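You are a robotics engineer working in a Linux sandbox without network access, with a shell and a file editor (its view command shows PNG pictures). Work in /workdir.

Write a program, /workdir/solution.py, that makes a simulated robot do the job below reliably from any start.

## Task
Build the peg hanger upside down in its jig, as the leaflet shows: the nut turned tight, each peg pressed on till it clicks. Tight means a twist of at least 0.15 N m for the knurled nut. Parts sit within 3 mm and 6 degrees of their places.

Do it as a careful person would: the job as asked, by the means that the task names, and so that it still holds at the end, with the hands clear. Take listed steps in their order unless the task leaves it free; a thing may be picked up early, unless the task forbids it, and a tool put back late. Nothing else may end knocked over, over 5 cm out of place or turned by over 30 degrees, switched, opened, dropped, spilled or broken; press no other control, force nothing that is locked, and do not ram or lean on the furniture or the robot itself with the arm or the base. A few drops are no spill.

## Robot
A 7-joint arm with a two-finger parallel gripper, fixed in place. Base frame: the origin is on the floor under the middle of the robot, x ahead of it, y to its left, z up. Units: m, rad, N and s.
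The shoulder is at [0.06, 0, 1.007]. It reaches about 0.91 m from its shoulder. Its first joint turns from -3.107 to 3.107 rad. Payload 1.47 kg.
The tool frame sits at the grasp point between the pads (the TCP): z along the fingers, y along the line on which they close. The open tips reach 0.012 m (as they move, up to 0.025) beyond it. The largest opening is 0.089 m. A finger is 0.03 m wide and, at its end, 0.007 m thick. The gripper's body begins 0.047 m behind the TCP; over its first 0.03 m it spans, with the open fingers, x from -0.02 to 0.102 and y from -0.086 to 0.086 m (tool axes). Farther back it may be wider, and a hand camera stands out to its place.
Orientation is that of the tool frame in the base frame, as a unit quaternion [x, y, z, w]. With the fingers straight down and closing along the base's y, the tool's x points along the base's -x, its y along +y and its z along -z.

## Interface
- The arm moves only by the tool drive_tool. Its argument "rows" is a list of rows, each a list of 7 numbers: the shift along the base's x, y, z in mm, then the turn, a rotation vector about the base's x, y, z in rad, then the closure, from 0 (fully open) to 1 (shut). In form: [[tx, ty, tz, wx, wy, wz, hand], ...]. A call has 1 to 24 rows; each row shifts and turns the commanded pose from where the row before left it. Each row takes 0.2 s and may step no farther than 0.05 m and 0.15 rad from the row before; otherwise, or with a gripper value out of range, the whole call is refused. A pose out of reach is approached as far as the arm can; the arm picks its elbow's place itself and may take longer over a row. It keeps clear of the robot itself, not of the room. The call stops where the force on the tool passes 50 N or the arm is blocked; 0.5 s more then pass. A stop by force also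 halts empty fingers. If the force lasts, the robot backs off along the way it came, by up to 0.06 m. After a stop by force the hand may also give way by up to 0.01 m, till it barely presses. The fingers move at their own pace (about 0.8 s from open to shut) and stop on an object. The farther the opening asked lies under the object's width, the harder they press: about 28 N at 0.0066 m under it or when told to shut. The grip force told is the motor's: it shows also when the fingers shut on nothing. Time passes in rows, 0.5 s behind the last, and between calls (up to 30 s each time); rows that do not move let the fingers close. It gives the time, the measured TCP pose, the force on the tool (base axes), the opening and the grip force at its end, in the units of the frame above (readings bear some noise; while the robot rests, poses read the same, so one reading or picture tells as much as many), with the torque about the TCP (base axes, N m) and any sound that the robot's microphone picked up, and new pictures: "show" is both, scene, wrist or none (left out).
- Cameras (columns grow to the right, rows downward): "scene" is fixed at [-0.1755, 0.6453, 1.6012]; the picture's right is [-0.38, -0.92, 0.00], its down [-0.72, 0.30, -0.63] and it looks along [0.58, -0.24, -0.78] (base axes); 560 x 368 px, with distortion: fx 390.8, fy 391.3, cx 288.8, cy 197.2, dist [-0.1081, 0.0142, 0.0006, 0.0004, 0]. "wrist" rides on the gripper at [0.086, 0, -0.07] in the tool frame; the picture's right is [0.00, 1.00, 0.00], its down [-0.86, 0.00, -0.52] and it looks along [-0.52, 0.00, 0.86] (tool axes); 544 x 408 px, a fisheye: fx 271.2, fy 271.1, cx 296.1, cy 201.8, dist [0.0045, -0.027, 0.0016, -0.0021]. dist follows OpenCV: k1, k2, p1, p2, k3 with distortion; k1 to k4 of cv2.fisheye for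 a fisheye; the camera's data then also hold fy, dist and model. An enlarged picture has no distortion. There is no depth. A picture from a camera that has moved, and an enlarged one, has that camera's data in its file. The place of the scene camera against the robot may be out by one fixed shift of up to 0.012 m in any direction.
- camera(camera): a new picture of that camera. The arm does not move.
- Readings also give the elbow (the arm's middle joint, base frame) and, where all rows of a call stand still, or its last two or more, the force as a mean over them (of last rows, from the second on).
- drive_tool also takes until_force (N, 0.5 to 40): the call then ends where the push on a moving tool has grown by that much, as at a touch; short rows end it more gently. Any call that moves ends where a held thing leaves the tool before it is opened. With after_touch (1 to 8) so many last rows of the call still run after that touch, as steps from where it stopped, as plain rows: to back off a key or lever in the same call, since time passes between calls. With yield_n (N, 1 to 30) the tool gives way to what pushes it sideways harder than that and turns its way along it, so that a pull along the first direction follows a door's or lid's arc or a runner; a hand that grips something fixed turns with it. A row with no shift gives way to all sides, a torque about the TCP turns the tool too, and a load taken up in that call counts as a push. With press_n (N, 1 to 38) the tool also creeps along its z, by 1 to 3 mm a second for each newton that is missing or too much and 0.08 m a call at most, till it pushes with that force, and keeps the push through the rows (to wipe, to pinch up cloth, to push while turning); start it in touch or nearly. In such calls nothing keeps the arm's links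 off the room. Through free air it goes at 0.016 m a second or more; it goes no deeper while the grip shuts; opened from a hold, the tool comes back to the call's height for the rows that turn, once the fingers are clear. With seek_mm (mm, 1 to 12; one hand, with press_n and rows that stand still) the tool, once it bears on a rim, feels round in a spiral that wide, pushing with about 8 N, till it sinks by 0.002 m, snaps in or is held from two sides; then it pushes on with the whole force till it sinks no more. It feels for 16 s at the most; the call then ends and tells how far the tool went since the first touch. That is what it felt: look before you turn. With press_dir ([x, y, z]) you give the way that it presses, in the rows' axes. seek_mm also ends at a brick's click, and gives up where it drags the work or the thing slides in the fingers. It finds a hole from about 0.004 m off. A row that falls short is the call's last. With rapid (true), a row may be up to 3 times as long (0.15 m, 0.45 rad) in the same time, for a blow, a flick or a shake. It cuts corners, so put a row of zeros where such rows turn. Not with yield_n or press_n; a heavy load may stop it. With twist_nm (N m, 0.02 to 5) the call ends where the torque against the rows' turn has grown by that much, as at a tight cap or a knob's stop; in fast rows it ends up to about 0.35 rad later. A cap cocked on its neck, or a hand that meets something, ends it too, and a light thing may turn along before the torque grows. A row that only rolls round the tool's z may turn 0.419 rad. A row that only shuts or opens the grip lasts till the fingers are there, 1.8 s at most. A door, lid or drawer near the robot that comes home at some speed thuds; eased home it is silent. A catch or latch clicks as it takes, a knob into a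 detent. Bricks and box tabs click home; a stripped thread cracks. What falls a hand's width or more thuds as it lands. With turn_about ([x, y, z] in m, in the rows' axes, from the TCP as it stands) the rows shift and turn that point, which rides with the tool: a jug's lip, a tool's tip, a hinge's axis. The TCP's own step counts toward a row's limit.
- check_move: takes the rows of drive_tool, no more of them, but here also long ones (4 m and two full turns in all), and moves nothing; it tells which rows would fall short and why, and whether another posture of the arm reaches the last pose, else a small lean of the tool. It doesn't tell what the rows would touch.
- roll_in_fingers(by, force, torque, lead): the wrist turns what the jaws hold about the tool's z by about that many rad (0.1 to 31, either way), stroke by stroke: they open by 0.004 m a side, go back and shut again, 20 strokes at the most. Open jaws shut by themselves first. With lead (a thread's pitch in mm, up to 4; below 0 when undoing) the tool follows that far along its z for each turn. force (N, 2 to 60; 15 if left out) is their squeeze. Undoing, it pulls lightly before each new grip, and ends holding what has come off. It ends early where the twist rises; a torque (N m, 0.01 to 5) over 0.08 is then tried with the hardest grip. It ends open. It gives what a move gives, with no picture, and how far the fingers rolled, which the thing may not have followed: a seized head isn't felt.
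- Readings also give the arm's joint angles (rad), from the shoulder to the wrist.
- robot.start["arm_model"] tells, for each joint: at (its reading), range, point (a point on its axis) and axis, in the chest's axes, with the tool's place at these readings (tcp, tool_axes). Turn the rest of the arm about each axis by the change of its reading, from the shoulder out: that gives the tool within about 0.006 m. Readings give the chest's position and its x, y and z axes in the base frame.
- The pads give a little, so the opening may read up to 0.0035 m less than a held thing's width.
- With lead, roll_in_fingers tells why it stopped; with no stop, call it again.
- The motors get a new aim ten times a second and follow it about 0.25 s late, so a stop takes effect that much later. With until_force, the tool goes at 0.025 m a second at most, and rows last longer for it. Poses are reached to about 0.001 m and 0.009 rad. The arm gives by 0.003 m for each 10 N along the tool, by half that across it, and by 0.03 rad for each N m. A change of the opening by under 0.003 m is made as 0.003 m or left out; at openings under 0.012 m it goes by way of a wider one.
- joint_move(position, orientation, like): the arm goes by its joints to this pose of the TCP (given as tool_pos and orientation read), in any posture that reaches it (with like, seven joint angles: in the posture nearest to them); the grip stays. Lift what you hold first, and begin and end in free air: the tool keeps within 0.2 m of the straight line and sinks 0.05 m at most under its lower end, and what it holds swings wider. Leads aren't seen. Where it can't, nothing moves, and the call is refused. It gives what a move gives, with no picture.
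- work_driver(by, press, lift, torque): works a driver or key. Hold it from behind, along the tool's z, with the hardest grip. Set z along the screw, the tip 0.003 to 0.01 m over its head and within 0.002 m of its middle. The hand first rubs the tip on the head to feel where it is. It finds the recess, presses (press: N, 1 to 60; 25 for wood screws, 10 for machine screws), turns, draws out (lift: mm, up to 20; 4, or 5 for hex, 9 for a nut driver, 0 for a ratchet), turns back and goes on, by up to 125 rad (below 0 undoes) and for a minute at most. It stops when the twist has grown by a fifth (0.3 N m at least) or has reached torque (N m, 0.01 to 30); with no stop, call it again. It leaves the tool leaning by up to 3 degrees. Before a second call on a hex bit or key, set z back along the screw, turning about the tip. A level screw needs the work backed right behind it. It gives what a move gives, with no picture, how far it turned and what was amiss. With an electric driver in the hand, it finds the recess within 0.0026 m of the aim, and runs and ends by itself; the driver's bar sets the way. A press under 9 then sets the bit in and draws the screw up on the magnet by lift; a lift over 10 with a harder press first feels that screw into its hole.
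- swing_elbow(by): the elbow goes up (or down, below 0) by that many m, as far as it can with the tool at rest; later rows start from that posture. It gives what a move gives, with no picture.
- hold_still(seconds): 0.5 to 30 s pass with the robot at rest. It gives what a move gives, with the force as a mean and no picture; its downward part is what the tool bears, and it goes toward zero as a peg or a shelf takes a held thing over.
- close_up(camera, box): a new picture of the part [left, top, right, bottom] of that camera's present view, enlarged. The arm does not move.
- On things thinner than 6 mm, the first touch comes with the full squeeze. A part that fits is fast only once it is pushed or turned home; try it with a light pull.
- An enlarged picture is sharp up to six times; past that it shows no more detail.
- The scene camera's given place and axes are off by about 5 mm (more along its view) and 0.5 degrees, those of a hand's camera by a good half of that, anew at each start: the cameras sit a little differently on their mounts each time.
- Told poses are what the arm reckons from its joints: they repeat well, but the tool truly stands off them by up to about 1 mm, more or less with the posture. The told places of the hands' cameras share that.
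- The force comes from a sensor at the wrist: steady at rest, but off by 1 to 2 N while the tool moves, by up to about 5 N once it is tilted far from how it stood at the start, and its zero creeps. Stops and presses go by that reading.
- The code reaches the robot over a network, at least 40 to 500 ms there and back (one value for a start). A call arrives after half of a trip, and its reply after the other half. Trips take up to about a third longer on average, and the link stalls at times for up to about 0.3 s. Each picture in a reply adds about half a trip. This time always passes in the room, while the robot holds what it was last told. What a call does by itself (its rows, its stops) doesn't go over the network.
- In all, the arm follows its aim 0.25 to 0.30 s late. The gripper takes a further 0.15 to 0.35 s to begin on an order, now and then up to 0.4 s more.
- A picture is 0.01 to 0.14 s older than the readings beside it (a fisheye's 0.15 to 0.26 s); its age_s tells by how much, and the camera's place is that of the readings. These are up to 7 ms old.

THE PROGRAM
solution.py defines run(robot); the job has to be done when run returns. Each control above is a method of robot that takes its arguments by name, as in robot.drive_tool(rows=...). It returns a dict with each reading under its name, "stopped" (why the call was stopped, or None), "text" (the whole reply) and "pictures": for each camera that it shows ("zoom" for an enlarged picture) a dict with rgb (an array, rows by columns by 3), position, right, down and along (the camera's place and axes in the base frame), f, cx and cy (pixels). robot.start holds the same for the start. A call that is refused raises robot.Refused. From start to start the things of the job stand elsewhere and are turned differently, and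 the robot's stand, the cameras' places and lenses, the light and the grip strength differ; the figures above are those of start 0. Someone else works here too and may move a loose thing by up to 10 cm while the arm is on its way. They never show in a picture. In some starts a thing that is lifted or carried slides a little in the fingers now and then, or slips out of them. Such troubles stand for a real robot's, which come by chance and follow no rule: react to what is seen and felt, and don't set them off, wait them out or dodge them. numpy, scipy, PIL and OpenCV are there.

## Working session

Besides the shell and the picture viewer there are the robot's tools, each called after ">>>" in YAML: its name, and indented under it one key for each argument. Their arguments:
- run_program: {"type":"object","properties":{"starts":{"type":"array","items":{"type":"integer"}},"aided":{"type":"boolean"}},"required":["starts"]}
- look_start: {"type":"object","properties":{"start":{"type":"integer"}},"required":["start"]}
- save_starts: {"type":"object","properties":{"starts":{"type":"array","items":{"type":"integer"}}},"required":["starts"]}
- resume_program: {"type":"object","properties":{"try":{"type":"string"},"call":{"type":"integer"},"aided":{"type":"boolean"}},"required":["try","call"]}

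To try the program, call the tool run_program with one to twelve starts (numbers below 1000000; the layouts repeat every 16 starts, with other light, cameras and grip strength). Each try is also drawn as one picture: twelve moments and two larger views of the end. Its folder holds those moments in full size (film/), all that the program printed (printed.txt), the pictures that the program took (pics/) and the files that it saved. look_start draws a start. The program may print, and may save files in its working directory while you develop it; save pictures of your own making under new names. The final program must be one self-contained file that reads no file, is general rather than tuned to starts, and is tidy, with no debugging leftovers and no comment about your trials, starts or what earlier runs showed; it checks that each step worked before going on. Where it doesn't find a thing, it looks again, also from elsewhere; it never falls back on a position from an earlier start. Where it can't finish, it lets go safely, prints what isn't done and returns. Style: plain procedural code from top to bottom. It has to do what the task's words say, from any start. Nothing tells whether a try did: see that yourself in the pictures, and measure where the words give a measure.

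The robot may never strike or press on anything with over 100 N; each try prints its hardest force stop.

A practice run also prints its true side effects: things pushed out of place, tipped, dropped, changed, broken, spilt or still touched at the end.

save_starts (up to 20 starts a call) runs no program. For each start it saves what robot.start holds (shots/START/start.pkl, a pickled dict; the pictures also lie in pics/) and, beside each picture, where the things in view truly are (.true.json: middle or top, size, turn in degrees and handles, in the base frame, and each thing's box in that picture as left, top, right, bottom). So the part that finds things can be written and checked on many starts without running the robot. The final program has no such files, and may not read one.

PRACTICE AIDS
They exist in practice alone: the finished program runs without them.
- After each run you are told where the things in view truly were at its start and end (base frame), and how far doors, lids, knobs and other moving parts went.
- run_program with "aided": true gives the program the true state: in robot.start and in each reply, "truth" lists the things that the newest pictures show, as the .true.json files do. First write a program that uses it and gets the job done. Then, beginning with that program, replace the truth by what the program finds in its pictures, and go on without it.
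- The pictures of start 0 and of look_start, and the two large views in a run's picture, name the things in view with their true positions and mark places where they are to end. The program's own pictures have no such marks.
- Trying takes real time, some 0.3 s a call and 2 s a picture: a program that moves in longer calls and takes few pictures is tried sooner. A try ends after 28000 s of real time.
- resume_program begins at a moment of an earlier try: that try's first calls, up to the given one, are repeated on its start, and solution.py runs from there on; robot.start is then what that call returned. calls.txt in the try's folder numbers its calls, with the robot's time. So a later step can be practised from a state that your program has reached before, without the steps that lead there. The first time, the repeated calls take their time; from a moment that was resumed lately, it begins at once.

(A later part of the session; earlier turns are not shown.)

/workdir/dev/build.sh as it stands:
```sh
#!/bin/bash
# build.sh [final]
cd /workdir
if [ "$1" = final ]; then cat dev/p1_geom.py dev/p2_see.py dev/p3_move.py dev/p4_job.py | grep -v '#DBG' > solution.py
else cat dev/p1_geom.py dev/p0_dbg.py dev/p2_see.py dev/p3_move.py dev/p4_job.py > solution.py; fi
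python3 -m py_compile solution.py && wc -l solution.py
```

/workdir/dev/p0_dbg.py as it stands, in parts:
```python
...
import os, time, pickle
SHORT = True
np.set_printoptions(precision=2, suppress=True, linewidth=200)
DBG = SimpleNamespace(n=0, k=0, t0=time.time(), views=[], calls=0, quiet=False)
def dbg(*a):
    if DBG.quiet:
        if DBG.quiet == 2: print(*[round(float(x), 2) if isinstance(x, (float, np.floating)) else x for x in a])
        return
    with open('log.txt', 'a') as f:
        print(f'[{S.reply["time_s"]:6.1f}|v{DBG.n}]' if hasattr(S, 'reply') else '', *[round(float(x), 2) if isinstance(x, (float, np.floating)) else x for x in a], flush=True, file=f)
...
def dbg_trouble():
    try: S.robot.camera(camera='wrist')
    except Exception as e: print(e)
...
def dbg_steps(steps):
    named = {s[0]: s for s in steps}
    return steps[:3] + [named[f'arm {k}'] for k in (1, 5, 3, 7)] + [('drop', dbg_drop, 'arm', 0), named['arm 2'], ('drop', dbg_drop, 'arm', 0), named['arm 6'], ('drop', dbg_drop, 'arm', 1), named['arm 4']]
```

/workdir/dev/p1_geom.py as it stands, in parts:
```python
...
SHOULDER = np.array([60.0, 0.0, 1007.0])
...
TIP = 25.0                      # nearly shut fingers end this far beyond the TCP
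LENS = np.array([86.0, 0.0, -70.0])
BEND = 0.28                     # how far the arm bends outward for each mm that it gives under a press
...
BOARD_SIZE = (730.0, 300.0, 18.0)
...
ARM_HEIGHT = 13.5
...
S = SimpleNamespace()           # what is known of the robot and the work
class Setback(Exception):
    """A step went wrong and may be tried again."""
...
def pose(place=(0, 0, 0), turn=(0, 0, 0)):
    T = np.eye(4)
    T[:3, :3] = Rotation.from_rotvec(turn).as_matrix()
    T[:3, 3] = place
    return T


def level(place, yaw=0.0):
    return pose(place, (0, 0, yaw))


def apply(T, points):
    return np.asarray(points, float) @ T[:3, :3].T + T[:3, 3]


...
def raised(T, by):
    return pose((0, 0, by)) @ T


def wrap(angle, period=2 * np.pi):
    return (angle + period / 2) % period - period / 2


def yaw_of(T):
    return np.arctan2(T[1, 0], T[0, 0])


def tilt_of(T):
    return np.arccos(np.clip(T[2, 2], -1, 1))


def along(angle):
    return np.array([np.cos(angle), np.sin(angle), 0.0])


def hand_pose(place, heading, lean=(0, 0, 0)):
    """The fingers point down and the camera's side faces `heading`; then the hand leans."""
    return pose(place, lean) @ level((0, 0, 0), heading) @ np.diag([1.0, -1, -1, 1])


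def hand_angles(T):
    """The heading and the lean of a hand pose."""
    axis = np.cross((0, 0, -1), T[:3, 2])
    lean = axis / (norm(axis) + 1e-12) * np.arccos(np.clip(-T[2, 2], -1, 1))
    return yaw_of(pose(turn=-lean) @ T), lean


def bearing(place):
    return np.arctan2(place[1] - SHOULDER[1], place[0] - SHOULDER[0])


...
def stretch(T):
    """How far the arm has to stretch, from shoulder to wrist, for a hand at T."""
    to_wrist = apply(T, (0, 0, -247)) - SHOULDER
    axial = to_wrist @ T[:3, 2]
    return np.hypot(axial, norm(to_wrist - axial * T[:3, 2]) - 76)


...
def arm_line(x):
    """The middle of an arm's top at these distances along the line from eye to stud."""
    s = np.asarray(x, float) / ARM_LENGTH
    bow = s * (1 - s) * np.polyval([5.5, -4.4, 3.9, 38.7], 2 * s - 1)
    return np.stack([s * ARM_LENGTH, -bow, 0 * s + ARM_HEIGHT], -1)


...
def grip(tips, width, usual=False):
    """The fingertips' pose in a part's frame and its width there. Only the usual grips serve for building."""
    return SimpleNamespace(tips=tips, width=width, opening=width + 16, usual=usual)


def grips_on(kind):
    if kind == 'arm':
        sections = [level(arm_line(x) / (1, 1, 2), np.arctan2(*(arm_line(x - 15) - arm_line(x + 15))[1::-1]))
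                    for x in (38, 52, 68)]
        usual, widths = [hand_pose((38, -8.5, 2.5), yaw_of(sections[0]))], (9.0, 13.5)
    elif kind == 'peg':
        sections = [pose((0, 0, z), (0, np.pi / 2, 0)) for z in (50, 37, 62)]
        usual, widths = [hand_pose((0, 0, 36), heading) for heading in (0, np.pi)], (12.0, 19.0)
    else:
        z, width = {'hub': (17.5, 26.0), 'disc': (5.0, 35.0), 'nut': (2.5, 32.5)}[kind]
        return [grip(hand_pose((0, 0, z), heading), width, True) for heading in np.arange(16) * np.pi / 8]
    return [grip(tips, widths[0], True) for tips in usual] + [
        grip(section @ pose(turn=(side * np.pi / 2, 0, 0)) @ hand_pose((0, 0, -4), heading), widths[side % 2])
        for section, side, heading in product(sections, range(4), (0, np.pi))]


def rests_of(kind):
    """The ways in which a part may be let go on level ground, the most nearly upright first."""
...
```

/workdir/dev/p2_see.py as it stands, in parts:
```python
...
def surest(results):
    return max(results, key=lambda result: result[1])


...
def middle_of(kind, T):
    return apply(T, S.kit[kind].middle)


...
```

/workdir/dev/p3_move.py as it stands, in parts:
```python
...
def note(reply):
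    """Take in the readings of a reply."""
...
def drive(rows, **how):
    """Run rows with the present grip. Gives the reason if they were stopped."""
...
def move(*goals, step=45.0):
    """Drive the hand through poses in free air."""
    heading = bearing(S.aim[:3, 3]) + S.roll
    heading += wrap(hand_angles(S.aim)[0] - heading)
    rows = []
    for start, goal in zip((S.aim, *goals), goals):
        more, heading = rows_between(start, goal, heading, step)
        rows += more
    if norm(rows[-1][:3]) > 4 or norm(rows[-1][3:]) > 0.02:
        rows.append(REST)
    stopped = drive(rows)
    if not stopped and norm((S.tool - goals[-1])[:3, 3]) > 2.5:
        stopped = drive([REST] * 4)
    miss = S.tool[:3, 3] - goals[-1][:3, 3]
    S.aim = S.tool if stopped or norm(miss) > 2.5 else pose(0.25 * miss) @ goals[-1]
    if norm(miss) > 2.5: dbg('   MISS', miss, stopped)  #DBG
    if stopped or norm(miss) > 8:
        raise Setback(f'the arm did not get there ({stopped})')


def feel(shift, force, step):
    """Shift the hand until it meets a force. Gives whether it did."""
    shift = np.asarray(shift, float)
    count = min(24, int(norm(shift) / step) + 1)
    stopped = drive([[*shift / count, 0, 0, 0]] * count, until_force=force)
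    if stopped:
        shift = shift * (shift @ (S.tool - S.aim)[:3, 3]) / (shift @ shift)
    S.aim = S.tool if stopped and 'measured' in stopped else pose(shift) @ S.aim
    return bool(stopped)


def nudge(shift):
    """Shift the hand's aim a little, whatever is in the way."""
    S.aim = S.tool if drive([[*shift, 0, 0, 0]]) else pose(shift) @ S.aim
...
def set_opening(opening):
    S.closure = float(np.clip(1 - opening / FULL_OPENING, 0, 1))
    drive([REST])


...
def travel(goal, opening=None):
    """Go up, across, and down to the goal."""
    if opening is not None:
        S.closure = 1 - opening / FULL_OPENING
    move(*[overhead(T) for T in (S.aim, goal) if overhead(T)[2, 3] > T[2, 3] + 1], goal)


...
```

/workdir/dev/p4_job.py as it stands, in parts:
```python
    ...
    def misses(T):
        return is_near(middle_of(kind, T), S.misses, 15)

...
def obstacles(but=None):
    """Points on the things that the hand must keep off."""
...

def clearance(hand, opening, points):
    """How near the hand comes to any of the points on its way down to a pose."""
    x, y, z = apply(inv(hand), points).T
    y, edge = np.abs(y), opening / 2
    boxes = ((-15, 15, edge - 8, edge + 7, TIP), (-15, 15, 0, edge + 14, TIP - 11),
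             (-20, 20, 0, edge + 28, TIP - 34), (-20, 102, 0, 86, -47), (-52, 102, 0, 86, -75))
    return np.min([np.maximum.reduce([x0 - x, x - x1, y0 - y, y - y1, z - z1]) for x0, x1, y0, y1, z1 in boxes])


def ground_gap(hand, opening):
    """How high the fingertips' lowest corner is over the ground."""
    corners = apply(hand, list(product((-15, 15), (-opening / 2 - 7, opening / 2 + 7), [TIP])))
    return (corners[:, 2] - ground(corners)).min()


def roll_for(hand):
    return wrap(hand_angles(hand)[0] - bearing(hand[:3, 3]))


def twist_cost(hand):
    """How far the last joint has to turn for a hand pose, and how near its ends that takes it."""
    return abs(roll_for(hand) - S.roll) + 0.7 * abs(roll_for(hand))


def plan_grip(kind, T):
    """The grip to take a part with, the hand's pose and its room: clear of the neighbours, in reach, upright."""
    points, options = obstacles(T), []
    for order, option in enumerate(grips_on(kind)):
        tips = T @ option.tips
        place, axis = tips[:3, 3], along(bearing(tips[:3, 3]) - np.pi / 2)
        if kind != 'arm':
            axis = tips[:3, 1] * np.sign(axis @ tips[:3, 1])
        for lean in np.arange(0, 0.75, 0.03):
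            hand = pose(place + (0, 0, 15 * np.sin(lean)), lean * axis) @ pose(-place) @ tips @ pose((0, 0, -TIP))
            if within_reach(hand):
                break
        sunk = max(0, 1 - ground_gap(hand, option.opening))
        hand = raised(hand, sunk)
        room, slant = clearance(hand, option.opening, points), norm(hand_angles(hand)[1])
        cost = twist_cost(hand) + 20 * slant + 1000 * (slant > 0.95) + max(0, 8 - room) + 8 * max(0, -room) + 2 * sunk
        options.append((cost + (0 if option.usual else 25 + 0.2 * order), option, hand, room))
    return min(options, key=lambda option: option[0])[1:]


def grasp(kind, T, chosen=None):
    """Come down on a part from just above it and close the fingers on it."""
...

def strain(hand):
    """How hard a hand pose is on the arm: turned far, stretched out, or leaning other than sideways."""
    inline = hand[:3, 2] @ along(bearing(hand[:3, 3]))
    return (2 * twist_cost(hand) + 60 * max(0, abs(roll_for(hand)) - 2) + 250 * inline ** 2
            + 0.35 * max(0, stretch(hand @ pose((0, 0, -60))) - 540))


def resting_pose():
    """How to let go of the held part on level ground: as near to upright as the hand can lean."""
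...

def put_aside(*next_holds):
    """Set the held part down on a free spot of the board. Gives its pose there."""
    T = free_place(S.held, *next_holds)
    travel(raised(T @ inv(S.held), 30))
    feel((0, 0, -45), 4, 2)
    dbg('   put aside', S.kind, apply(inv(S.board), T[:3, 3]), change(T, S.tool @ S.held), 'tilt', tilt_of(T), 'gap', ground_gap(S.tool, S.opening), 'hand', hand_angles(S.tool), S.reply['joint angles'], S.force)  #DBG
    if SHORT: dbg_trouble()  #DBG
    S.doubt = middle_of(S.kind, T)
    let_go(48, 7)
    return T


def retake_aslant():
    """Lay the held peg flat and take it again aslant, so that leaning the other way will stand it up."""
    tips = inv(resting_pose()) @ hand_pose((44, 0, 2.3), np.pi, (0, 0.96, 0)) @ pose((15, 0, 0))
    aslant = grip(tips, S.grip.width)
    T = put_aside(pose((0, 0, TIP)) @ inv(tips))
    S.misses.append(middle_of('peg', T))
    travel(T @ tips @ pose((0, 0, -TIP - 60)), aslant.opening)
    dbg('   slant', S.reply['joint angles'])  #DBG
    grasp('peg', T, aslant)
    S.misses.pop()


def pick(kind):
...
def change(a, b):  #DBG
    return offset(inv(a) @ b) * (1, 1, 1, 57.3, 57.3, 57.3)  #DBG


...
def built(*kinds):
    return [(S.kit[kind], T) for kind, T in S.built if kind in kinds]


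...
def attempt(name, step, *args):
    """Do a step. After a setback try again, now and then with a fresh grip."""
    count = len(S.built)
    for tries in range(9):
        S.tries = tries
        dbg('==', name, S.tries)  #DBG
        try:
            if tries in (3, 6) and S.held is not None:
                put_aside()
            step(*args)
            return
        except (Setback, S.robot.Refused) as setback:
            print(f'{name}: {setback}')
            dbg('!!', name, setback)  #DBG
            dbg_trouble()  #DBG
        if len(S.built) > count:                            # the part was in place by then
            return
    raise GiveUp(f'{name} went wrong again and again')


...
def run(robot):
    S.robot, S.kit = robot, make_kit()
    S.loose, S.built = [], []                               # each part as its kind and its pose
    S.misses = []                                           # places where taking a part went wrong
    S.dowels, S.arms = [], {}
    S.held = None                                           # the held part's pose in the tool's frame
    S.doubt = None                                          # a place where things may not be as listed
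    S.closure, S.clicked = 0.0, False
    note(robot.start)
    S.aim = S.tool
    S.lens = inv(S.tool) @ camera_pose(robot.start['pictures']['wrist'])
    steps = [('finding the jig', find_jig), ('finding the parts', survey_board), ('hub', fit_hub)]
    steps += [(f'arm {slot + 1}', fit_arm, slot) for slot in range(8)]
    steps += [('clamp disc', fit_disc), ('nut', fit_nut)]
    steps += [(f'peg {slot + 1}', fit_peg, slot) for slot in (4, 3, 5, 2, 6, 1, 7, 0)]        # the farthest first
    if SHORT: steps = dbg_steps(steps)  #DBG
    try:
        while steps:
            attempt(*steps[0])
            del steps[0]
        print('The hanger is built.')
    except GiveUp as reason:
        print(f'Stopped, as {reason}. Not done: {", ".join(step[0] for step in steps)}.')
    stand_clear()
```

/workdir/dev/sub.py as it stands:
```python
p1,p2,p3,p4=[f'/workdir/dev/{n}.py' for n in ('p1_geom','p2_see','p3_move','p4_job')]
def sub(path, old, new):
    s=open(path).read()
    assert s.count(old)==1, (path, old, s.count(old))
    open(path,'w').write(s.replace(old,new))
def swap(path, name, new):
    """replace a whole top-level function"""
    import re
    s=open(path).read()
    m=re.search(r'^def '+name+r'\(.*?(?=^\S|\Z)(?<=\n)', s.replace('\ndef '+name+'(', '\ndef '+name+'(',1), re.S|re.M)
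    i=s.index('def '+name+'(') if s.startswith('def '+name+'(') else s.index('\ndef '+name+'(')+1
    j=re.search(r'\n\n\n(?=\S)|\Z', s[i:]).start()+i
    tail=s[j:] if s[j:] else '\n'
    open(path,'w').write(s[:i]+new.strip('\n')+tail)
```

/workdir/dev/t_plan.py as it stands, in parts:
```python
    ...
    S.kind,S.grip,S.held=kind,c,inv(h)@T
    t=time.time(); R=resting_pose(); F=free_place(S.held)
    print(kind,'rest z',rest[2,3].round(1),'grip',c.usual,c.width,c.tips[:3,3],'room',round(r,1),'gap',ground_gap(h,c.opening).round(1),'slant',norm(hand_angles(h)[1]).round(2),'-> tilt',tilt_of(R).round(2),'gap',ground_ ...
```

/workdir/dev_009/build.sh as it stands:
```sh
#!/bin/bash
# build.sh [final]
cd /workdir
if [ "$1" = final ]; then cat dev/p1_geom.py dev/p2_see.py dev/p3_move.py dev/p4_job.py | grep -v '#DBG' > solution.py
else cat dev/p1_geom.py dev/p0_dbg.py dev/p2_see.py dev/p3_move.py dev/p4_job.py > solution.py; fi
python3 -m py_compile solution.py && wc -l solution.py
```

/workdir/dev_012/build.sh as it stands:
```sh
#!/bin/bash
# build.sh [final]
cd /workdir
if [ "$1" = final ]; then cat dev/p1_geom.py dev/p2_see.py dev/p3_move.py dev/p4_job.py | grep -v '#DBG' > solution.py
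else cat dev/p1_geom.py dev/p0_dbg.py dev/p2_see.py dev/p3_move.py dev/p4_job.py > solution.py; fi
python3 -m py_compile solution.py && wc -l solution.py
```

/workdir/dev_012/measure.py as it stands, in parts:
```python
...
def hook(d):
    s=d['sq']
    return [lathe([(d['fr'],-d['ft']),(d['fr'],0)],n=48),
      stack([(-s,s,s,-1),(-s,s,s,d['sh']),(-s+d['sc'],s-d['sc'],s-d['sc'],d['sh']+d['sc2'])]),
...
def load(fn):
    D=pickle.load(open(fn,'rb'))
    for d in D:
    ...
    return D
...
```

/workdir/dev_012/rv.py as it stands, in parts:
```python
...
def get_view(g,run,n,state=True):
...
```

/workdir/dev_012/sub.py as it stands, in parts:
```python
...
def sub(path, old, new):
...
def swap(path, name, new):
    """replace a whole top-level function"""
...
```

```bash
cd /workdir; ls runs/015_start111/ runs/015_start111/pics | head -80; cat runs/015_start111/calls.txt | sed -n '120,160p' | cut -c1-150
```

```text
runs/015_start111/:
calls.txt
dbg
film
film.png
joints.txt
log.txt
pics
printed.txt
solution.py

runs/015_start111/pics:
000_scene.json
000_scene.png
000_wrist.json
000_wrist.png
003_zoom.json
003_zoom.png
006_zoom.json
006_zoom.png
009_zoom.json
009_zoom.png
011_zoom.json
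011_zoom.png
014_zoom.json
014_zoom.png
016_zoom.json
016_zoom.png
022_zoom.json
022_zoom.png
027_zoom.json
027_zoom.png
030_zoom.json
030_zoom.png
036_zoom.json
036_zoom.png
042_zoom.json
042_zoom.png
045_zoom.json
045_zoom.png
051_zoom.json
051_zoom.png
058_zoom.json
058_zoom.png
060_zoom.json
060_zoom.png
068_zoom.json
068_zoom.png
076_zoom.json
076_zoom.png
080_zoom.json
080_zoom.png
086_zoom.json
086_zoom.png
094_zoom.json
094_zoom.png
096_zoom.json
096_zoom.png
103_zoom.json
103_zoom.png
109_zoom.json
109_zoom.png
113_zoom.json
113_zoom.png
124_zoom.json
124_zoom.png
127_zoom.json
127_zoom.png
129_zoom.json
129_zoom.png
131_zoom.json
131_zoom.png
134_zoom.json
134_zoom.png
138_wrist.json
138_wrist.png
142_wrist.json
142_wrist.png
147_zoom.json
147_zoom.png
120 254.1 s drive_tool
121 254.3 s close_up
122 258.2 s drive_tool
123 258.4 s close_up
124 262.3 s drive_tool
125 262.5 s close_up
126 269.3 s drive_tool
127 269.5 s close_up
128 271.1 s drive_tool
129 273.0 s drive_tool
130 274.4 s drive_tool
131 274.6 s camera
132 282.5 s drive_tool
133 285.0 s drive_tool
134 287.6 s drive_tool
135 287.9 s camera
136 289.4 s drive_tool
137 291.2 s drive_tool
138 292.5 s drive_tool
139 295.5 s drive_tool
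140 295.7 s close_up
141 301.1 s drive_tool
142 301.4 s close_up
143 305.3 s drive_tool
144 305.5 s close_up
145 309.4 s drive_tool
146 309.7 s close_up
147 318.4 s drive_tool
148 318.6 s close_up
149 320.2 s drive_tool
150 322.6 s drive_tool
151 324.0 s drive_tool
152 324.2 s camera
153 329.6 s drive_tool
154 331.1 s drive_tool
155 331.4 s camera
156 334.4 s drive_tool
157 336.0 s drive_tool
158 336.2 s camera
159 339.1 s drive_tool
160 340.7 s drive_tool
```

```bash
cd /workdir; awk '$1>296 && $1<335' runs/015_start110/joints.txt; echo; awk '$1>294 && $1<325' runs/015_start108/joints.txt; python3 -c "import mujoco" ; python3 -c "import pybullet"; python3 - <<'EOF'
import pickle,glob
f=sorted(glob.glob('shots/*/start.pkl'))[0]
s=pickle.load(open(f,'rb'))
print(s.keys()); 
import pprint; pprint.pprint(s['arm_model'],width=200)
EOF
grep -l check_move runs/*/calls.txt | head
```

```text
297.2 0.391 -0.005 0.311 2.66 0.005 0.487 0.646 0.3318 0.2298 0.7873 1.3
298.7 0.391 -0.005 0.311 2.66 0.005 0.487 0.646 0.3317 0.2298 0.7872 1.3
306.4 -1.408 -0.833 1.981 2.609 -0.14 -0.497 2.679 0.5181 0.2184 0.8125 1.189
307.4 -1.408 -0.829 1.977 2.609 -0.141 -0.494 2.677 0.518 0.2188 0.8133 1.1901
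311.2 -1.482 -0.887 2.087 2.587 -0.051 -0.545 2.649 0.5185 0.2188 0.7879 1.1721
312.9 -1.482 -0.887 2.086 2.587 -0.051 -0.545 2.648 0.5188 0.2187 0.7886 1.1721
314.7 -1.253 -0.778 1.946 2.717 -0.003 -0.478 2.595 0.4816 0.2186 0.8189 1.202
316.9 -0.82 -0.545 1.623 2.677 0.787 -0.192 1.716 0.4818 0.2189 0.9159 1.256
322.5 -2.569 -0.372 3.06 1.524 2.991 -0.976 -3.06 0.5161 0.2031 0.9709 1.2609
323.4 -2.564 -0.377 3.06 1.518 2.986 -0.984 -3.061 0.5155 0.2044 0.9706 1.2598
325.0 -2.564 -0.377 3.06 1.518 2.986 -0.983 -3.061 0.5154 0.2043 0.9706 1.2598
326.2 -2.564 -0.377 3.06 1.518 2.986 -0.983 -3.061 0.5154 0.2043 0.9705 1.2598
327.2 -2.559 -0.384 3.058 1.51 2.981 -0.993 -3.058 0.5156 0.2044 0.9705 1.2589
328.7 -2.559 -0.384 3.058 1.51 2.981 -0.993 -3.058 0.5155 0.2044 0.9706 1.2589
330.0 -2.559 -0.384 3.058 1.51 2.981 -0.993 -3.058 0.5155 0.2044 0.9706 1.2589
330.9 -2.548 -0.382 3.058 1.515 2.971 -0.99 -3.058 0.5143 0.2066 0.9703 1.2591
332.4 -2.552 -0.38 3.056 1.515 2.974 -0.988 -3.06 0.5145 0.2059 0.9705 1.26
333.7 -2.552 -0.38 3.056 1.517 2.974 -0.988 -3.06 0.5144 0.2059 0.9705 1.26
334.7 -2.55 -0.382 3.058 1.513 2.969 -0.995 -3.065 0.5138 0.2061 0.9706 1.2591

294.9 0.89 0.354 0.49 2.213 -0.283 0.63 0.483 0.149 0.4676 0.7868 1.266
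296.4 0.89 0.354 0.492 2.213 -0.283 0.63 0.483 0.149 0.4675 0.7869 1.266
305.7 0.04 1.676 1.686 2.388 -2.442 1.71 3.06 0.2268 0.5361 0.8824 0.9819
307.1 0.012 1.799 1.515 2.386 -2.644 1.669 3.058 0.2263 0.5353 0.8121 0.9378
311.7 -0.005 1.815 1.48 2.41 -2.693 1.67 3.068 0.2225 0.5297 0.8041 0.932
313.7 -0.005 1.815 1.48 2.41 -2.695 1.67 3.068 0.2225 0.5297 0.8041 0.932
315.6 -0.016 1.848 1.548 2.538 -2.662 1.808 3.06 0.1967 0.5029 0.834 0.926
317.0 0.07 1.838 1.808 2.534 -2.487 1.944 2.985 0.196 0.5029 0.9162 0.9408
322.6 0.291 1.482 2.063 1.695 -1.559 1.99 0.159 0.249 0.5245 0.9861 1.058
324.7 0.394 1.428 2.07 1.443 -1.478 2.082 -0.464 0.2602 0.5291 0.9999 1.0732
dict_keys(['stopped', 'text', 'time_s', 'tool_pos', 'orientation', 'ft_force', 'torque', 'grip_width', 'grasp_force', 'joint angles', 'elbow', 'chest position', 'chest axes', 'pictures', 'arm_model'])
{'at': [1.31039, -0.8505, -0.78575, 2.19789, -0.5613, 1.61373, -2.44206],
 'axis': [[0.0, 0.0, 1.0], [-0.9663, 0.2574, 0.0], [-0.1935, -0.7263, 0.6596], [-0.563, 0.6328, 0.5316], [0.7641, 0.6436, 0.0431], [-0.6442, 0.7648, -0.0002], [0.0003, 0.0, -1.0]],
 'point': [[0.06, 0.0, 0.0], [0.06, 0.0, 0.0], [0.0033, -0.2128, 0.1933], [0.0455, -0.1987, 0.2212], [0.3316, -0.0116, 0.3015], [0.3316, -0.0116, 0.3015], [0.3898, 0.0373, 0.2045]],
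 'range': [[-3.05433, 3.05433], [-2.02458, 2.05949], [-3.05433, 3.05433], [-0.05236, 3.15905], [-3.05433, 3.05433], [-1.65806, 3.10669], [-3.05433, 3.05433]],
 'slides': [False, False, False, False, False, False, False],
 'tcp': [0.3898, 0.0373, 0.0547],
 'tool_axes': [[-1.0, -0.0004, -0.0003], [-0.0004, 1.0, 0.0], [0.0003, 0.0, -1.0]]}
runs/007_start5/calls.txt
runs/007_start6/calls.txtTraceback (most recent call last):
  File "<string>", line 1, in <module>
    import pybullet
ModuleNotFoundError: No module named 'pybullet'
```

```bash
cd /workdir; ls runs/015_start111/pics | grep wrist.png; python3 - <<'EOF'
from PIL import Image
import glob
fs=sorted(glob.glob('/workdir/runs/015_start111/pics/*_wrist.png'))[1:7]
W=Image.new('RGB',(544*3,408*2))
for k,f in enumerate(fs): W.paste(Image.open(f),(k%3*544,k//3*408))
W.save('/workdir/pics/a.png')
EOF
```

```text
000_wrist.png
138_wrist.png
142_wrist.png
161_wrist.png
166_wrist.png
185_wrist.png
188_wrist.png
192_wrist.png
195_wrist.png
198_wrist.png
201_wrist.png
205_wrist.png
208_wrist.png
211_wrist.png
214_wrist.png
```

View /workdir/pics/a.png

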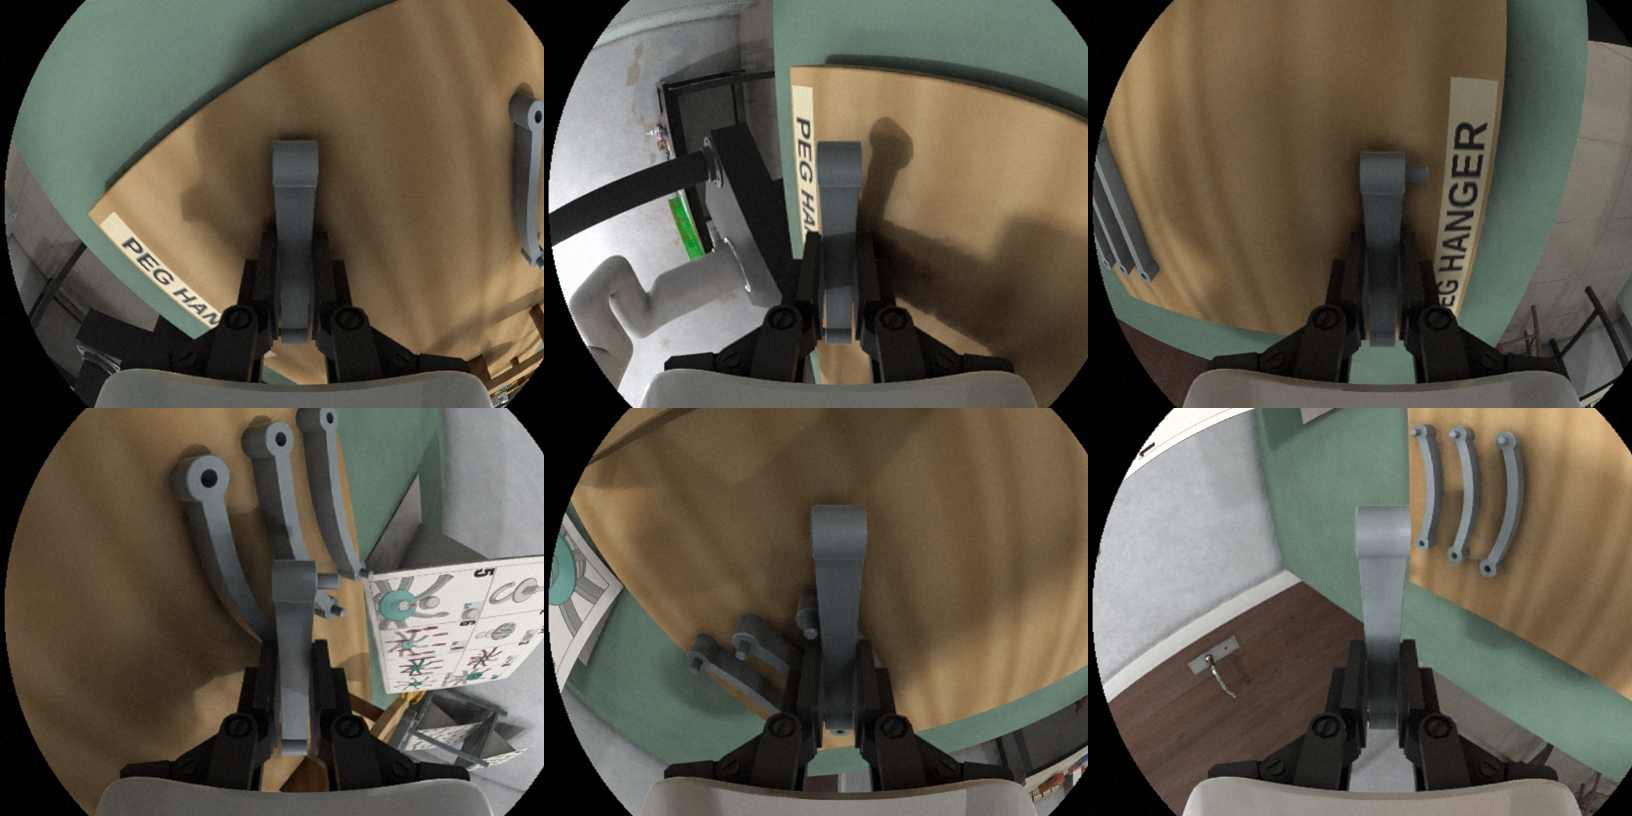

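```bash
cd /workdir; cp -r dev dev_015; python3 - <<'EOF'
import sys; sys.path.insert(0,'dev')
from sub import *
swap(p1,'grips_on','''
def grips_on(kind):
    """The ways to grip a part, a usual one first. Long parts may be taken across any of some sections."""
    if kind == 'arm':
        sections = [(level(arm_line(x) / (1, 1, 2), np.arctan2(*(arm_line(x - 15) - arm_line(x + 15))[1::-1])),
                     (9.0, 13.5), 4) for x in (38, 52, 68)] + [(pose((0, 0, ARM_HEIGHT / 2)), (15.0, 13.5), 2)]
        usual = [hand_pose((38, -8.5, 2.5), yaw_of(sections[0][0]))]
    elif kind == 'peg':
        sections = [(pose((0, 0, z), (0, np.pi / 2, 0)), (12.0, 19.0), 4) for z in (50, 37, 62)]
        usual = [hand_pose((0, 0, 36), heading) for heading in (0, np.pi)]
    else:
        z, width = {'hub': (17.5, 26.0), 'disc': (5.0, 35.0), 'nut': (2.5, 32.5)}[kind]
        return [grip(hand_pose((0, 0, z), heading), width, True) for heading in np.arange(16) * np.pi / 8]
    return [grip(tips, sections[0][1][0], True) for tips in usual] + [
        grip(section @ pose(turn=(side * np.pi / 2, 0, 0)) @ hand_pose((0, 0, -depth), heading), widths[side % 2])
        for (section, widths, depth), side, heading in product(sections, range(4), (0, np.pi))]
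''')
swap(p4,'clearance','''
def clearance(hand, opening, points):
    """How near the hand comes to any of the points on its way down to a pose."""
    x, y, z = apply(inv(hand), points).T
    y, edge = np.abs(y), opening / 2
    boxes = ((-15, 15, edge - 8, edge + 7, TIP), (-15, 15, 0, edge + 14, TIP - 11), (-20, 20, 0, edge + 28, TIP - 34),
             (-20, 20, 0, edge + 42, -40), (-20, 102, 0, 54, -47), (-52, 102, 0, 60, -75))
    return np.min([np.maximum.reduce([x0 - x, x - x1, y0 - y, y - y1, z - z1]) for x0, x1, y0, y1, z1 in boxes])
''')
sub(p4,'''        options.append((cost + (0 if option.usual else 25 + 0.2 * order), option, hand, room))
''','''        if not option.usual:                                # held high, it touches down before the fingers do
            cost += 40 + 0.2 * order - 2 * min(tips[2, 3] - lowest, 10)
        options.append((cost, option, hand, room))
''')
sub(p4,"    points, options = obstacles(T), []\n","    points, lowest, options = obstacles(T), apply(T, S.kit[kind].points)[:, 2].min(), []\n")
swap(p4,'strain','''
def strain(hand):
    """How hard a hand pose is on the arm: its wrist turned far or nearly straight, or stretched out."""
    x, y, z = (along(bearing(apply(hand, (0, 0, -WRIST)))) - (0, 0, 1)) @ hand[:3, :3] / np.sqrt(2)    # the forearm
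    roll = roll_for(hand) + wrap(np.arctan2(y, x) - roll_for(hand))
    return (2 * twist_cost(hand) + (30 + 400 * (1 + hand[2, 2])) * max(0, abs(roll) - 2.2)
            + 900 * max(0, z - 0.72) + 0.5 * max(0, stretch(hand @ pose((0, 0, -60))) - 560))
''')
sub(p1,"apply(T, (0, 0, -247))","apply(T, (0, 0, -WRIST))")
sub(p1,"LENS = np.array","WRIST = 247.0                   # the wrist's bend lies this far behind the TCP\nLENS = np.array")
swap(p4,'resting_pose','''
def resting_pose(lean=0.9):
    """How to let go of the held part on level ground: as near to upright as the hand may lean."""
    rest = min(rests_of(S.kind), key=lambda rest: max(norm(hand_angles(rest @ inv(S.held))[1]), lean))
    return raised(rest, -apply(rest, S.kit[S.kind].points)[:, 2].min())
''')
swap(p4,'free_place','''
def free_place(rest, next_tips):
    """The pose on the board that best suits the held part, the hand, and the hand that takes the part again.
    Gives its merit too."""
    frame = [(u, v) for u in np.linspace(-1, 1, 40) for v in (-1, 1)]
    frame = np.vstack([frame, np.fliplr(frame)]) * (np.array(BOARD_SIZE[:2]) / 2 + 40)
    beyond = [apply(S.board, np.c_[frame, np.full(len(frame), z)]) for z in (0, 40, 80)]    # things may stand there
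    points = np.vstack([obstacles(), *beyond, *S.misses])
    rim = apply(rest, S.kit[S.kind].points[::len(S.kit[S.kind].points) // 24])
    centred, options = pose(-middle_of(S.kind, rest) * (1, 1, 0)), []
    for u, v, yaw in product(np.outer((-1, 1), (210, 240, 270, 300)).flat, range(-100, 101, 25), range(24)):
        spot = S.board @ level((u, v, 0), yaw * np.pi / 12) @ centred
        hands = spot @ rest @ inv(S.held), spot @ next_tips @ pose((0, 0, -TIP))
        room = min(norm(apply(spot, rim)[:, None, :2] - points[:, :2], axis=2).min() - 10,
                   *(clearance(hand, S.grip.opening, points) for hand in hands), 30)
        options.append((spot @ rest, room - 12 * max(0, 10 - room) - sum(map(strain, hands))))
    return surest(options)
''')
swap(p4,'put_aside','''
def put_aside(next_tips=None):
    """Set the held part down on a free spot of the board, upright if there is room to lean the hand for that.
    Gives its pose there."""
    next_tips = grips_on(S.kind)[0].tips if next_tips is None else next_tips
    (T, merit), (level_T, level_merit) = (free_place(resting_pose(lean), next_tips) for lean in (0.9, 0.1))
    dbg('   places', merit, level_merit)  #DBG
    if level_merit > merit + 110:
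        T = level_T
    S.misses.append(middle_of(S.kind, T))
    travel(raised(T @ inv(S.held), 30))
    feel((0, 0, -45), 3, 2)
    dbg('   put aside', S.kind, apply(inv(S.board), middle_of(S.kind, T)), change(T, S.tool @ S.held), 'tilt', tilt_of(T), 'gap', ground_gap(S.tool, S.opening), 'roll', roll_for(S.tool), S.reply['joint angles'], S.force)  #DBG
    if SHORT: dbg_trouble()  #DBG
    S.doubt = S.misses.pop()
    let_go(48, 6, 4)
    if SHORT: dbg_trouble()  #DBG
    return T
''')
swap(p4,'retake_aslant','''
def retake_aslant():
    """Lay the held peg flat and take it again aslant, so that leaning the other way will stand it up."""
    tips = hand_pose((44, 0, 2.3), np.pi, (0, 0.96, 0)) @ pose((15, 0, 0))
    aslant = grip(inv(resting_pose()) @ tips, S.grip.width)
    T = put_aside(tips)
    S.misses.append(middle_of('peg', T))
    travel(T @ aslant.tips @ pose((0, 0, -TIP - 60)), aslant.opening)
    dbg('   slant', S.reply['joint angles'])  #DBG
    grasp('peg', T, aslant)
    S.misses.pop()
''')
swap(p3,'let_go','''
def let_go(rise, wider=14, step=15):
    """Open a little and draw the fingers off what they held."""
    S.held = None
    set_opening(S.opening + wider)
    move(S.aim @ pose((0, 0, -rise)), step=step)
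''')
sub(p3,'''    if stopped or norm(miss) > 8:
        raise Setback(f'the arm did not get there ({stopped})')
''','''    if stopped or norm(miss) > 8:
        S.stuck += 1
        raise Setback(f'the arm did not get there ({stopped or "it fell short"})')


def untangle():
    """Lift the hand well clear and take the joints back to their usual posture."""
    S.stuck = 0
    high, out = S.skyline + 170, bearing(S.tool[:3, 3])
    drive([[*(-10 * along(out) + (0, 0, 30)), 0, 0, 0]] * int(max(1, (high - S.tool[2, 3]) / 30)))
    S.aim = S.tool
    goal = hand_pose(SHOULDER * (1, 1, 0) + 420 * along(out) + (0, 0, high), out)
    note(S.robot.joint_move(position=(goal[:3, 3] / 1000).tolist(), like=[float(out), 0.1, 0, 1.8, 0, 1.2, 0],
                            orientation=Rotation.from_matrix(goal[:3, :3]).as_quat().tolist()))
    S.aim = S.tool
    dbg('   UNTANGLED', S.reply['joint angles'], S.tool[:3, 3] - goal[:3, 3])  #DBG
''')
sub(p4,'''        try:
            if tries in (3, 6)''','''        try:
            if S.stuck > 1:
                untangle()
            if tries in (3, 6)''')
sub(p4,'''            step(*args)
            return
''','''            step(*args)
            S.stuck = 0
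            return
''')
sub(p4,"    S.closure, S.clicked = 0.0, False\n","    S.stuck = 0                                             # moves that fell short in this step\n    S.closure, S.clicked = 0.0, False\n    if RESUME: robot.start = robot.camera(camera='wrist')  #DBG\n")
sub(p4,"    if SHORT: steps = dbg_steps(steps)  #DBG\n","    if SHORT: steps = dbg_steps(steps)  #DBG\n    if RESUME: steps = dbg_resume(steps)  #DBG\n")
s=open('dev/p0_dbg.py').read()
s=s.replace("SHORT = True\n","SHORT = True\nRESUME = None\n")
s+='''def dbg_resume(steps):
    run, n, first, extra = RESUME
    st = pickle.load(open(f'/workdir/runs/{run}/dbg/v{n:03d}.pkl', 'rb'))['state']
    for k in ('tool', 'aim', 'opening', 'roll', 'swivel', 'force', 'lens'): st.pop(k, None)
    vars(S).update(st); exec(extra)
    return steps[[s[0] for s in steps].index(first):]


'''
open('dev/p0_dbg.py','w').write(s)
EOF
dev/build.sh; python3 -c "import mujoco; print(mujoco.__version__)"; cat dev/t_plan.py; grep -n "" runs/015_start110/calls.txt | sed -n '150,172p'
```

```text
1546 solution.py
3.10.0
import sys; sys.path.insert(0,'/workdir/dev')
from rv import *
g=load(0); S=g['S']
o={}; exec(''.join(open(f'/workdir/dev_012/{n}.py').read() for n in ('p1_geom','p0_dbg','p2_see','p3_move','p4_job')),o); o['S'].kit=o['make_kit']()
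for run in ['012_start52','012_start55','012_start58','012_start61']:
    get_view(g,run,9); get_view(o,run,9)
    worst=0; t=time.time()
    for kind,T in S.loose:
        c,h,r=g['plan_grip'](kind,T)
        To=[U for k,U in o['S'].loose if np.allclose(U,T)][0]
        h0,r0=o['plan_grip'](kind,To)
        d=np.abs(h-h0).max(); worst=max(worst,d)
        if d>0.05 or not c.usual: print(run,kind,d,r,r0,c.usual)
    print(run,len(S.loose),worst,time.time()-t)
globals().update({k:v for k,v in g.items() if k not in globals()})
for kind,rest in [('arm',pose(turn=(np.pi/2,0,0))),('arm',pose(turn=(-np.pi/2,0,0))),('arm',pose(turn=(np.pi-.25,0,0)))]+[('peg',r) for r in rests_of('peg')[1:]]:
    rest=raised(rest,-apply(rest,S.kit[kind].points)[:,2].min())
    T=S.board@level((-200,100,0),0.3)@rest
    c,h,r=plan_grip(kind,T)
    S.kind,S.grip,S.held=kind,c,inv(h)@T
    t=time.time(); R=resting_pose(); F=free_place(S.held)
    print(kind,'rest z',rest[2,3].round(1),'grip',c.usual,c.width,c.tips[:3,3],'room',round(r,1),'gap',ground_gap(h,c.opening).round(1),'slant',norm(hand_angles(h)[1]).round(2),'-> tilt',tilt_of(R).round(2),'gap',ground_gap(F@inv(S.held),c.width).round(1),apply(inv(S.board),F[:3,3]),round(time.time()-t,1))
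150:150 306.4 s drive_tool
151:151 307.4 s drive_tool
152:152 311.2 s drive_tool
153:153 311.5 s camera
154:154 312.9 s drive_tool
155:155 314.7 s drive_tool
156:156 316.9 s drive_tool
157:157 322.5 s drive_tool
158:158 323.4 s drive_tool
159:159 325.0 s drive_tool
160:160 325.2 s camera
161:161 326.2 s drive_tool
162:162 327.2 s drive_tool
163:163 328.7 s drive_tool
164:164 328.9 s camera
165:165 330.0 s drive_tool
166:166 330.9 s drive_tool
167:167 332.4 s drive_tool
168:168 332.7 s camera
169:169 333.7 s drive_tool
170:170 334.7 s drive_tool
171:171 336.2 s drive_tool
172:172 336.5 s camera
```

```bash
cd /workdir; cat > dev/t_plan2.py <<'EOF'
import sys; sys.path.insert(0,'/workdir/dev')
from rv import *
g=load(0); S=g['S']
globals().update({k:v for k,v in g.items() if k not in globals()})
for run in sys.argv[1:]:
    get_view(g,run,9); S.misses=[]
    if not any(k=='ring' for k,_ in S.built): S.built.append(('ring',S.hook))
    loose=list(S.loose)
    print(run,'usual',all(plan_grip(k,T)[0].usual for k,T in S.loose), 'hook',S.hook[:2,3].round())
    for crowd in (0,1):
      S.loose=[p for p in loose if crowd or p[0] not in('arm','hub')]
      for kind,rest in [('arm',pose(turn=(np.pi/2,0,0))),('arm',pose(turn=(-np.pi/2,0,0))),('arm',pose(turn=(np.pi-.38,0,0)))][:3-2*crowd]:
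        rest=raised(rest,-apply(rest,S.kit[kind].points)[:,2].min())
        T=S.board@level((-180,-100,0),1.3)@rest
        c,h,r=plan_grip(kind,T)
        S.kind,S.grip,S.held=kind,c,inv(h)@T
        t=time.time(); nt=grips_on(kind)[0].tips
        (F,m),(F0,m0)=[free_place(resting_pose(l),nt) for l in (.9,.1)]
        H=F@inv(S.held)
        print(' ',crowd,'rest z',rest[2,3].round(1),'grip',c.width,c.tips[:3,3],'room',round(r,1),'slant',norm(hand_angles(h)[1]).round(2),'-> tilt',tilt_of(F).round(2),'gap',ground_gap(H,c.width).round(1),apply(inv(S.board),middle_of(kind,F))[:2],'roll',roll_for(H).round(2),'out',(H[:3,2]@along(bearing(H[:3,3]))).round(2),'str',stretch(H).round(),'merit',round(m),round(m0),round(time.time()-t,1),flush=True)
EOF
python3 dev/t_plan2.py 012_start52 012_start55 012_start58 > /tmp/a & python3 dev/t_plan2.py 012_start61 015_start110 015_start112; wait; cat /tmp/a
```

```text
012_start61 usual True hook [414. 448.]
  0 rest z 13.7 grip 13.5 [ 0.   -2.    6.75] room 14.6 slant 0.0 -> tilt 0.7 gap 2.2 [-210.   25.] roll 0.34 out 0.26 str 491.0 merit -27 20 7.5
  0 rest z 7.5 grip 13.5 [38.47 -4.89  6.75] room 6.3 slant 0.12 -> tilt 0.7 gap 1.5 [-300.  -75.] roll 0.4 out -0.23 str 622.0 merit -64 20 7.5
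  0 rest z 21.1 grip 15.0 [0.   0.   8.75] room 24.7 slant 0.38 -> tilt 0.0 gap 8.8 [-270. -100.] roll 1.29 out -0.0 str 699.0 merit -77 -77 7.5
  1 rest z 13.7 grip 13.5 [ 0.   -2.    6.75] room 4.2 slant 0.0 -> tilt 0.7 gap 2.2 [210.  25.] roll -2.64 out -0.37 str 710.0 merit -150 -23 11.0
015_start110 usual True hook [460. -75.]
  0 rest z 13.7 grip 13.5 [0.   2.   6.75] room 40.4 slant 0.0 -> tilt 0.7 gap -1.9 [-270. -100.] roll 1.41 out -0.75 str 499.0 merit 17 19 7.6
  0 rest z 7.5 grip 13.5 [38.47 -4.89  6.75] room 6.3 slant 0.12 -> tilt 0.7 gap 1.5 [-300. -100.] roll 0.94 out -0.58 str 485.0 merit 7 20 7.5
  0 rest z 21.1 grip 15.0 [0.   0.   8.75] room 24.7 slant 0.38 -> tilt 0.0 gap 8.8 [-270. -100.] roll 1.4 out -0.0 str 573.0 merit -18 -18 7.9
  1 rest z 13.7 grip 13.5 [ 0.   -2.    6.75] room 4.5 slant 0.0 -> tilt 0.7 gap 2.2 [210.  25.] roll -2.32 out -0.56 str 658.0 merit -128 0 11.2
015_start112 usual True hook [414. 450.]
  0 rest z 13.7 grip 13.5 [ 0.   -2.    6.75] room 14.6 slant 0.0 -> tilt 0.7 gap 2.2 [-210.   25.] roll 0.33 out 0.25 str 495.0 merit -28 19 7.5
  0 rest z 7.5 grip 13.5 [38.47 -4.89  6.75] room 6.3 slant 0.12 -> tilt 0.7 gap 1.5 [-300.  -75.] roll 0.39 out -0.22 str 624.0 merit -65 20 7.6
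  0 rest z 21.1 grip 15.0 [0.   0.   8.75] room 24.7 slant 0.38 -> tilt 0.0 gap 8.7 [-270. -100.] roll 1.28 out -0.0 str 702.0 merit -78 -78 7.5
  1 rest z 13.7 grip 13.5 [ 0.   -2.    6.75] room 3.9 slant 0.0 -> tilt 0.7 gap 2.2 [210.  25.] roll -2.65 out -0.36 str 708.0 merit -161 -22 10.6
012_start52 usual True hook [449. 413.]
  0 rest z 13.7 grip 13.5 [ 0.   -2.    6.75] room 14.6 slant 0.0 -> tilt 0.7 gap 2.2 [-210.   50.] roll 0.73 out 0.51 str 430.0 merit -17 20 7.5
  0 rest z 7.5 grip 13.5 [38.47 -4.89  6.75] room 6.3 slant 0.12 -> tilt 0.7 gap 1.5 [-210.  -75.] roll 2.64 out -0.43 str 624.0 merit -49 20 7.3
  0 rest z 21.1 grip 15.0 [0.   0.   8.75] room 24.7 slant 0.38 -> tilt 0.0 gap 8.8 [-270. -100.] roll 1.38 out -0.0 str 681.0 merit -68 -68 7.4
  1 rest z 13.7 grip 13.5 [ 0.   -2.    6.75] room 4.0 slant 0.0 -> tilt 0.7 gap 2.2 [210.  25.] roll -2.56 out -0.42 str 738.0 merit -170 -34 10.6
012_start55 usual True hook [342. 378.]
  0 rest z 13.7 grip 13.5 [0.   2.   6.75] room 40.4 slant 0.0 -> tilt 0.7 gap -1.9 [-210. -100.] roll 2.53 out -0.44 str 577.0 merit -26 19 7.4
  0 rest z 7.5 grip 13.5 [38.47 -4.89  6.75] room 6.3 slant 0.12 -> tilt 0.7 gap 1.5 [-300.  -75.] roll 0.29 out -0.15 str 528.0 merit -24 20 7.5
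  0 rest z 21.1 grip 15.0 [0.   0.   8.75] room 24.7 slant 0.38 -> tilt 0.0 gap 8.8 [-270. -100.] roll 1.18 out -0.0 str 646.0 merit -52 -52 7.7
  1 rest z 13.7 grip 13.5 [ 0.   -2.    6.75] room 4.3 slant 0.0 -> tilt 0.7 gap 2.2 [210.  25.] roll -2.6 out -0.39 str 621.0 merit -115 1 10.8
012_start58 usual True hook [379. 414.]
  0 rest z 13.7 grip 13.5 [ 0.   -2.    6.75] room 14.6 slant 0.0 -> tilt 0.7 gap 2.2 [-210.   50.] roll 0.6 out 0.43 str 426.0 merit -13 20 7.3
  0 rest z 7.5 grip 13.5 [38.47 -4.89  6.75] room 6.3 slant 0.12 -> tilt 0.7 gap 1.5 [-300.  -75.] roll 0.35 out -0.19 str 576.0 merit -43 20 7.4
  0 rest z 21.1 grip 15.0 [0.   0.   8.75] room 24.7 slant 0.38 -> tilt 0.0 gap 8.7 [-270. -100.] roll 1.24 out -0.0 str 672.0 merit -64 -64 7.4
  1 rest z 13.7 grip 13.5 [ 0.   -2.    6.75] room 3.9 slant 0.0 -> tilt 0.7 gap 2.2 [210.  25.] roll -2.63 out -0.38 str 665.0 merit -140 1 10.6
```

```bash
cd /workdir; python3 - <<'EOF'
import sys; sys.path.insert(0,'dev')
from sub import *
sub(p1,'''def hand_angles(T):
    """The heading and the lean of a hand pose."""
    axis = np.cross((0, 0, -1), T[:3, 2])
    lean = axis / (norm(axis) + 1e-12) * np.arccos(np.clip(-T[2, 2], -1, 1))
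''','''def slant_of(hand):
    return np.pi - tilt_of(hand)


def hand_angles(T):
    """The heading and the lean of a hand pose."""
    axis = np.cross((0, 0, -1), T[:3, 2])
    lean = axis / (norm(axis) + 1e-12) * slant_of(T)
''')
sub(p4,"clearance(hand, option.opening, points), norm(hand_angles(hand)[1])","clearance(hand, option.opening, points), slant_of(hand)")
sub(p4,"max(norm(hand_angles(rest @ inv(S.held))[1]), lean)","max(slant_of(rest @ inv(S.held)), lean)")
sub(p4,'''    return (2 * twist_cost(hand) + (30 + 400 * (1 + hand[2, 2])) * max(0, abs(roll) - 2.2)
            + 900 * max(0, z - 0.72) + 0.5 * max(0, stretch(hand @ pose((0, 0, -60))) - 560))
''','''    far = stretch(hand @ pose((0, 0, -60)))
    return (2 * twist_cost(hand) + (20 + 200 * slant_of(hand)) * max(0, abs(roll) - 2.2)
            + 900 * max(0, z - 0.72) + 0.3 * max(0, far - 550) + 20 * slant_of(hand) * max(0, far - 625))
''')
EOF
dev/build.sh; python3 dev/t_plan2.py 012_start52 012_start55 > /tmp/a & python3 dev/t_plan2.py 012_start61 015_start110; wait; cat /tmp/a
```

```text
1551 solution.py
012_start61 usual True hook [414. 448.]
  0 rest z 13.7 grip 13.5 [ 0.   -2.    6.75] room 14.6 slant 0.0 -> tilt 0.7 gap 2.2 [-210.   50.] roll 0.64 out 0.46 str 462.0 merit -21 19 7.7
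  0 rest z 7.5 grip 13.5 [38.47 -4.89  6.75] room 6.3 slant 0.12 -> tilt 0.7 gap 1.5 [-300.  -50.] roll -0.38 out 0.35 str 480.0 merit -64 20 7.7
  0 rest z 21.1 grip 15.0 [0.   0.   8.75] room 24.7 slant 0.38 -> tilt 2.25 gap -1.5 [-300.  100.] roll -0.78 out 0.55 str 525.0 merit -90 19 7.5
  1 rest z 13.7 grip 13.5 [ 0.   -2.    6.75] room 4.2 slant 0.0 -> tilt 0.7 gap 2.2 [270. 100.] roll 0.57 out 0.41 str 495.0 merit -242 -19 10.5
015_start110 usual True hook [460. -75.]
  0 rest z 13.7 grip 13.5 [ 0.   -2.    6.75] room 14.6 slant 0.0 -> tilt 0.7 gap 2.2 [-240. -100.] roll -2.15 out -0.64 str 502.0 merit 16 19 7.4
  0 rest z 7.5 grip 13.5 [38.47 -4.89  6.75] room 6.3 slant 0.12 -> tilt 0.7 gap 1.5 [-300. -100.] roll 0.94 out -0.58 str 485.0 merit 8 20 7.5
  0 rest z 21.1 grip 15.0 [0.   0.   8.75] room 24.7 slant 0.38 -> tilt 2.25 gap -1.5 [-270. -100.] roll 1.41 out -0.77 str 512.0 merit 12 19 7.4
  1 rest z 13.7 grip 13.5 [ 0.   -2.    6.75] room 4.5 slant 0.0 -> tilt 0.7 gap 2.2 [-300. -100.] roll -2.5 out -0.46 str 502.0 merit -228 0 10.5
012_start52 usual True hook [449. 413.]
  0 rest z 13.7 grip 13.5 [ 0.   -2.    6.75] room 14.6 slant 0.0 -> tilt 0.7 gap 2.2 [-210.   25.] roll 0.43 out 0.32 str 454.0 merit -13 20 8.4
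  0 rest z 7.5 grip 13.5 [38.47 -4.89  6.75] room 6.3 slant 0.12 -> tilt 0.7 gap 1.5 [-300.  -50.] roll -0.3 out 0.3 str 466.0 merit -66 20 8.0
  0 rest z 21.1 grip 15.0 [0.   0.   8.75] room 24.7 slant 0.38 -> tilt 2.25 gap -1.5 [-300.  100.] roll -0.71 out 0.51 str 509.0 merit -74 19 7.5
  1 rest z 13.7 grip 13.5 [ 0.   -2.    6.75] room 4.0 slant 0.0 -> tilt 0.7 gap 2.2 [270. 100.] roll 0.65 out 0.46 str 501.0 merit -246 -28 10.4
012_start55 usual True hook [342. 378.]
  0 rest z 13.7 grip 13.5 [ 0.   -2.    6.75] room 14.6 slant 0.0 -> tilt 0.7 gap 2.2 [-270.   75.] roll 0.78 out 0.54 str 408.0 merit 8 20 7.4
  0 rest z 7.5 grip 13.5 [38.47 -4.89  6.75] room 6.3 slant 0.12 -> tilt 0.7 gap 1.5 [-300.  -75.] roll 0.29 out -0.15 str 528.0 merit -17 20 7.5
  0 rest z 21.1 grip 15.0 [0.   0.   8.75] room 24.7 slant 0.38 -> tilt 2.25 gap -1.5 [-300. -100.] roll 0.62 out -0.45 str 563.0 merit -19 19 7.5
  1 rest z 13.7 grip 13.5 [ 0.   -2.    6.75] room 4.3 slant 0.0 -> tilt 0.7 gap 2.2 [210.  25.] roll -2.84 out -0.23 str 582.0 merit -164 1 10.5
```

```bash
cd /workdir; sed -i 's/^RESUME = .*/RESUME = ("015_start110", 40, "arm 6", "S.stuck=2; S.doubt=apply(S.board,(-280,68,0)); S.closure=0.7")/' dev/p0_dbg.py; dev/build.sh
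```

```text
1551 solution.py
```

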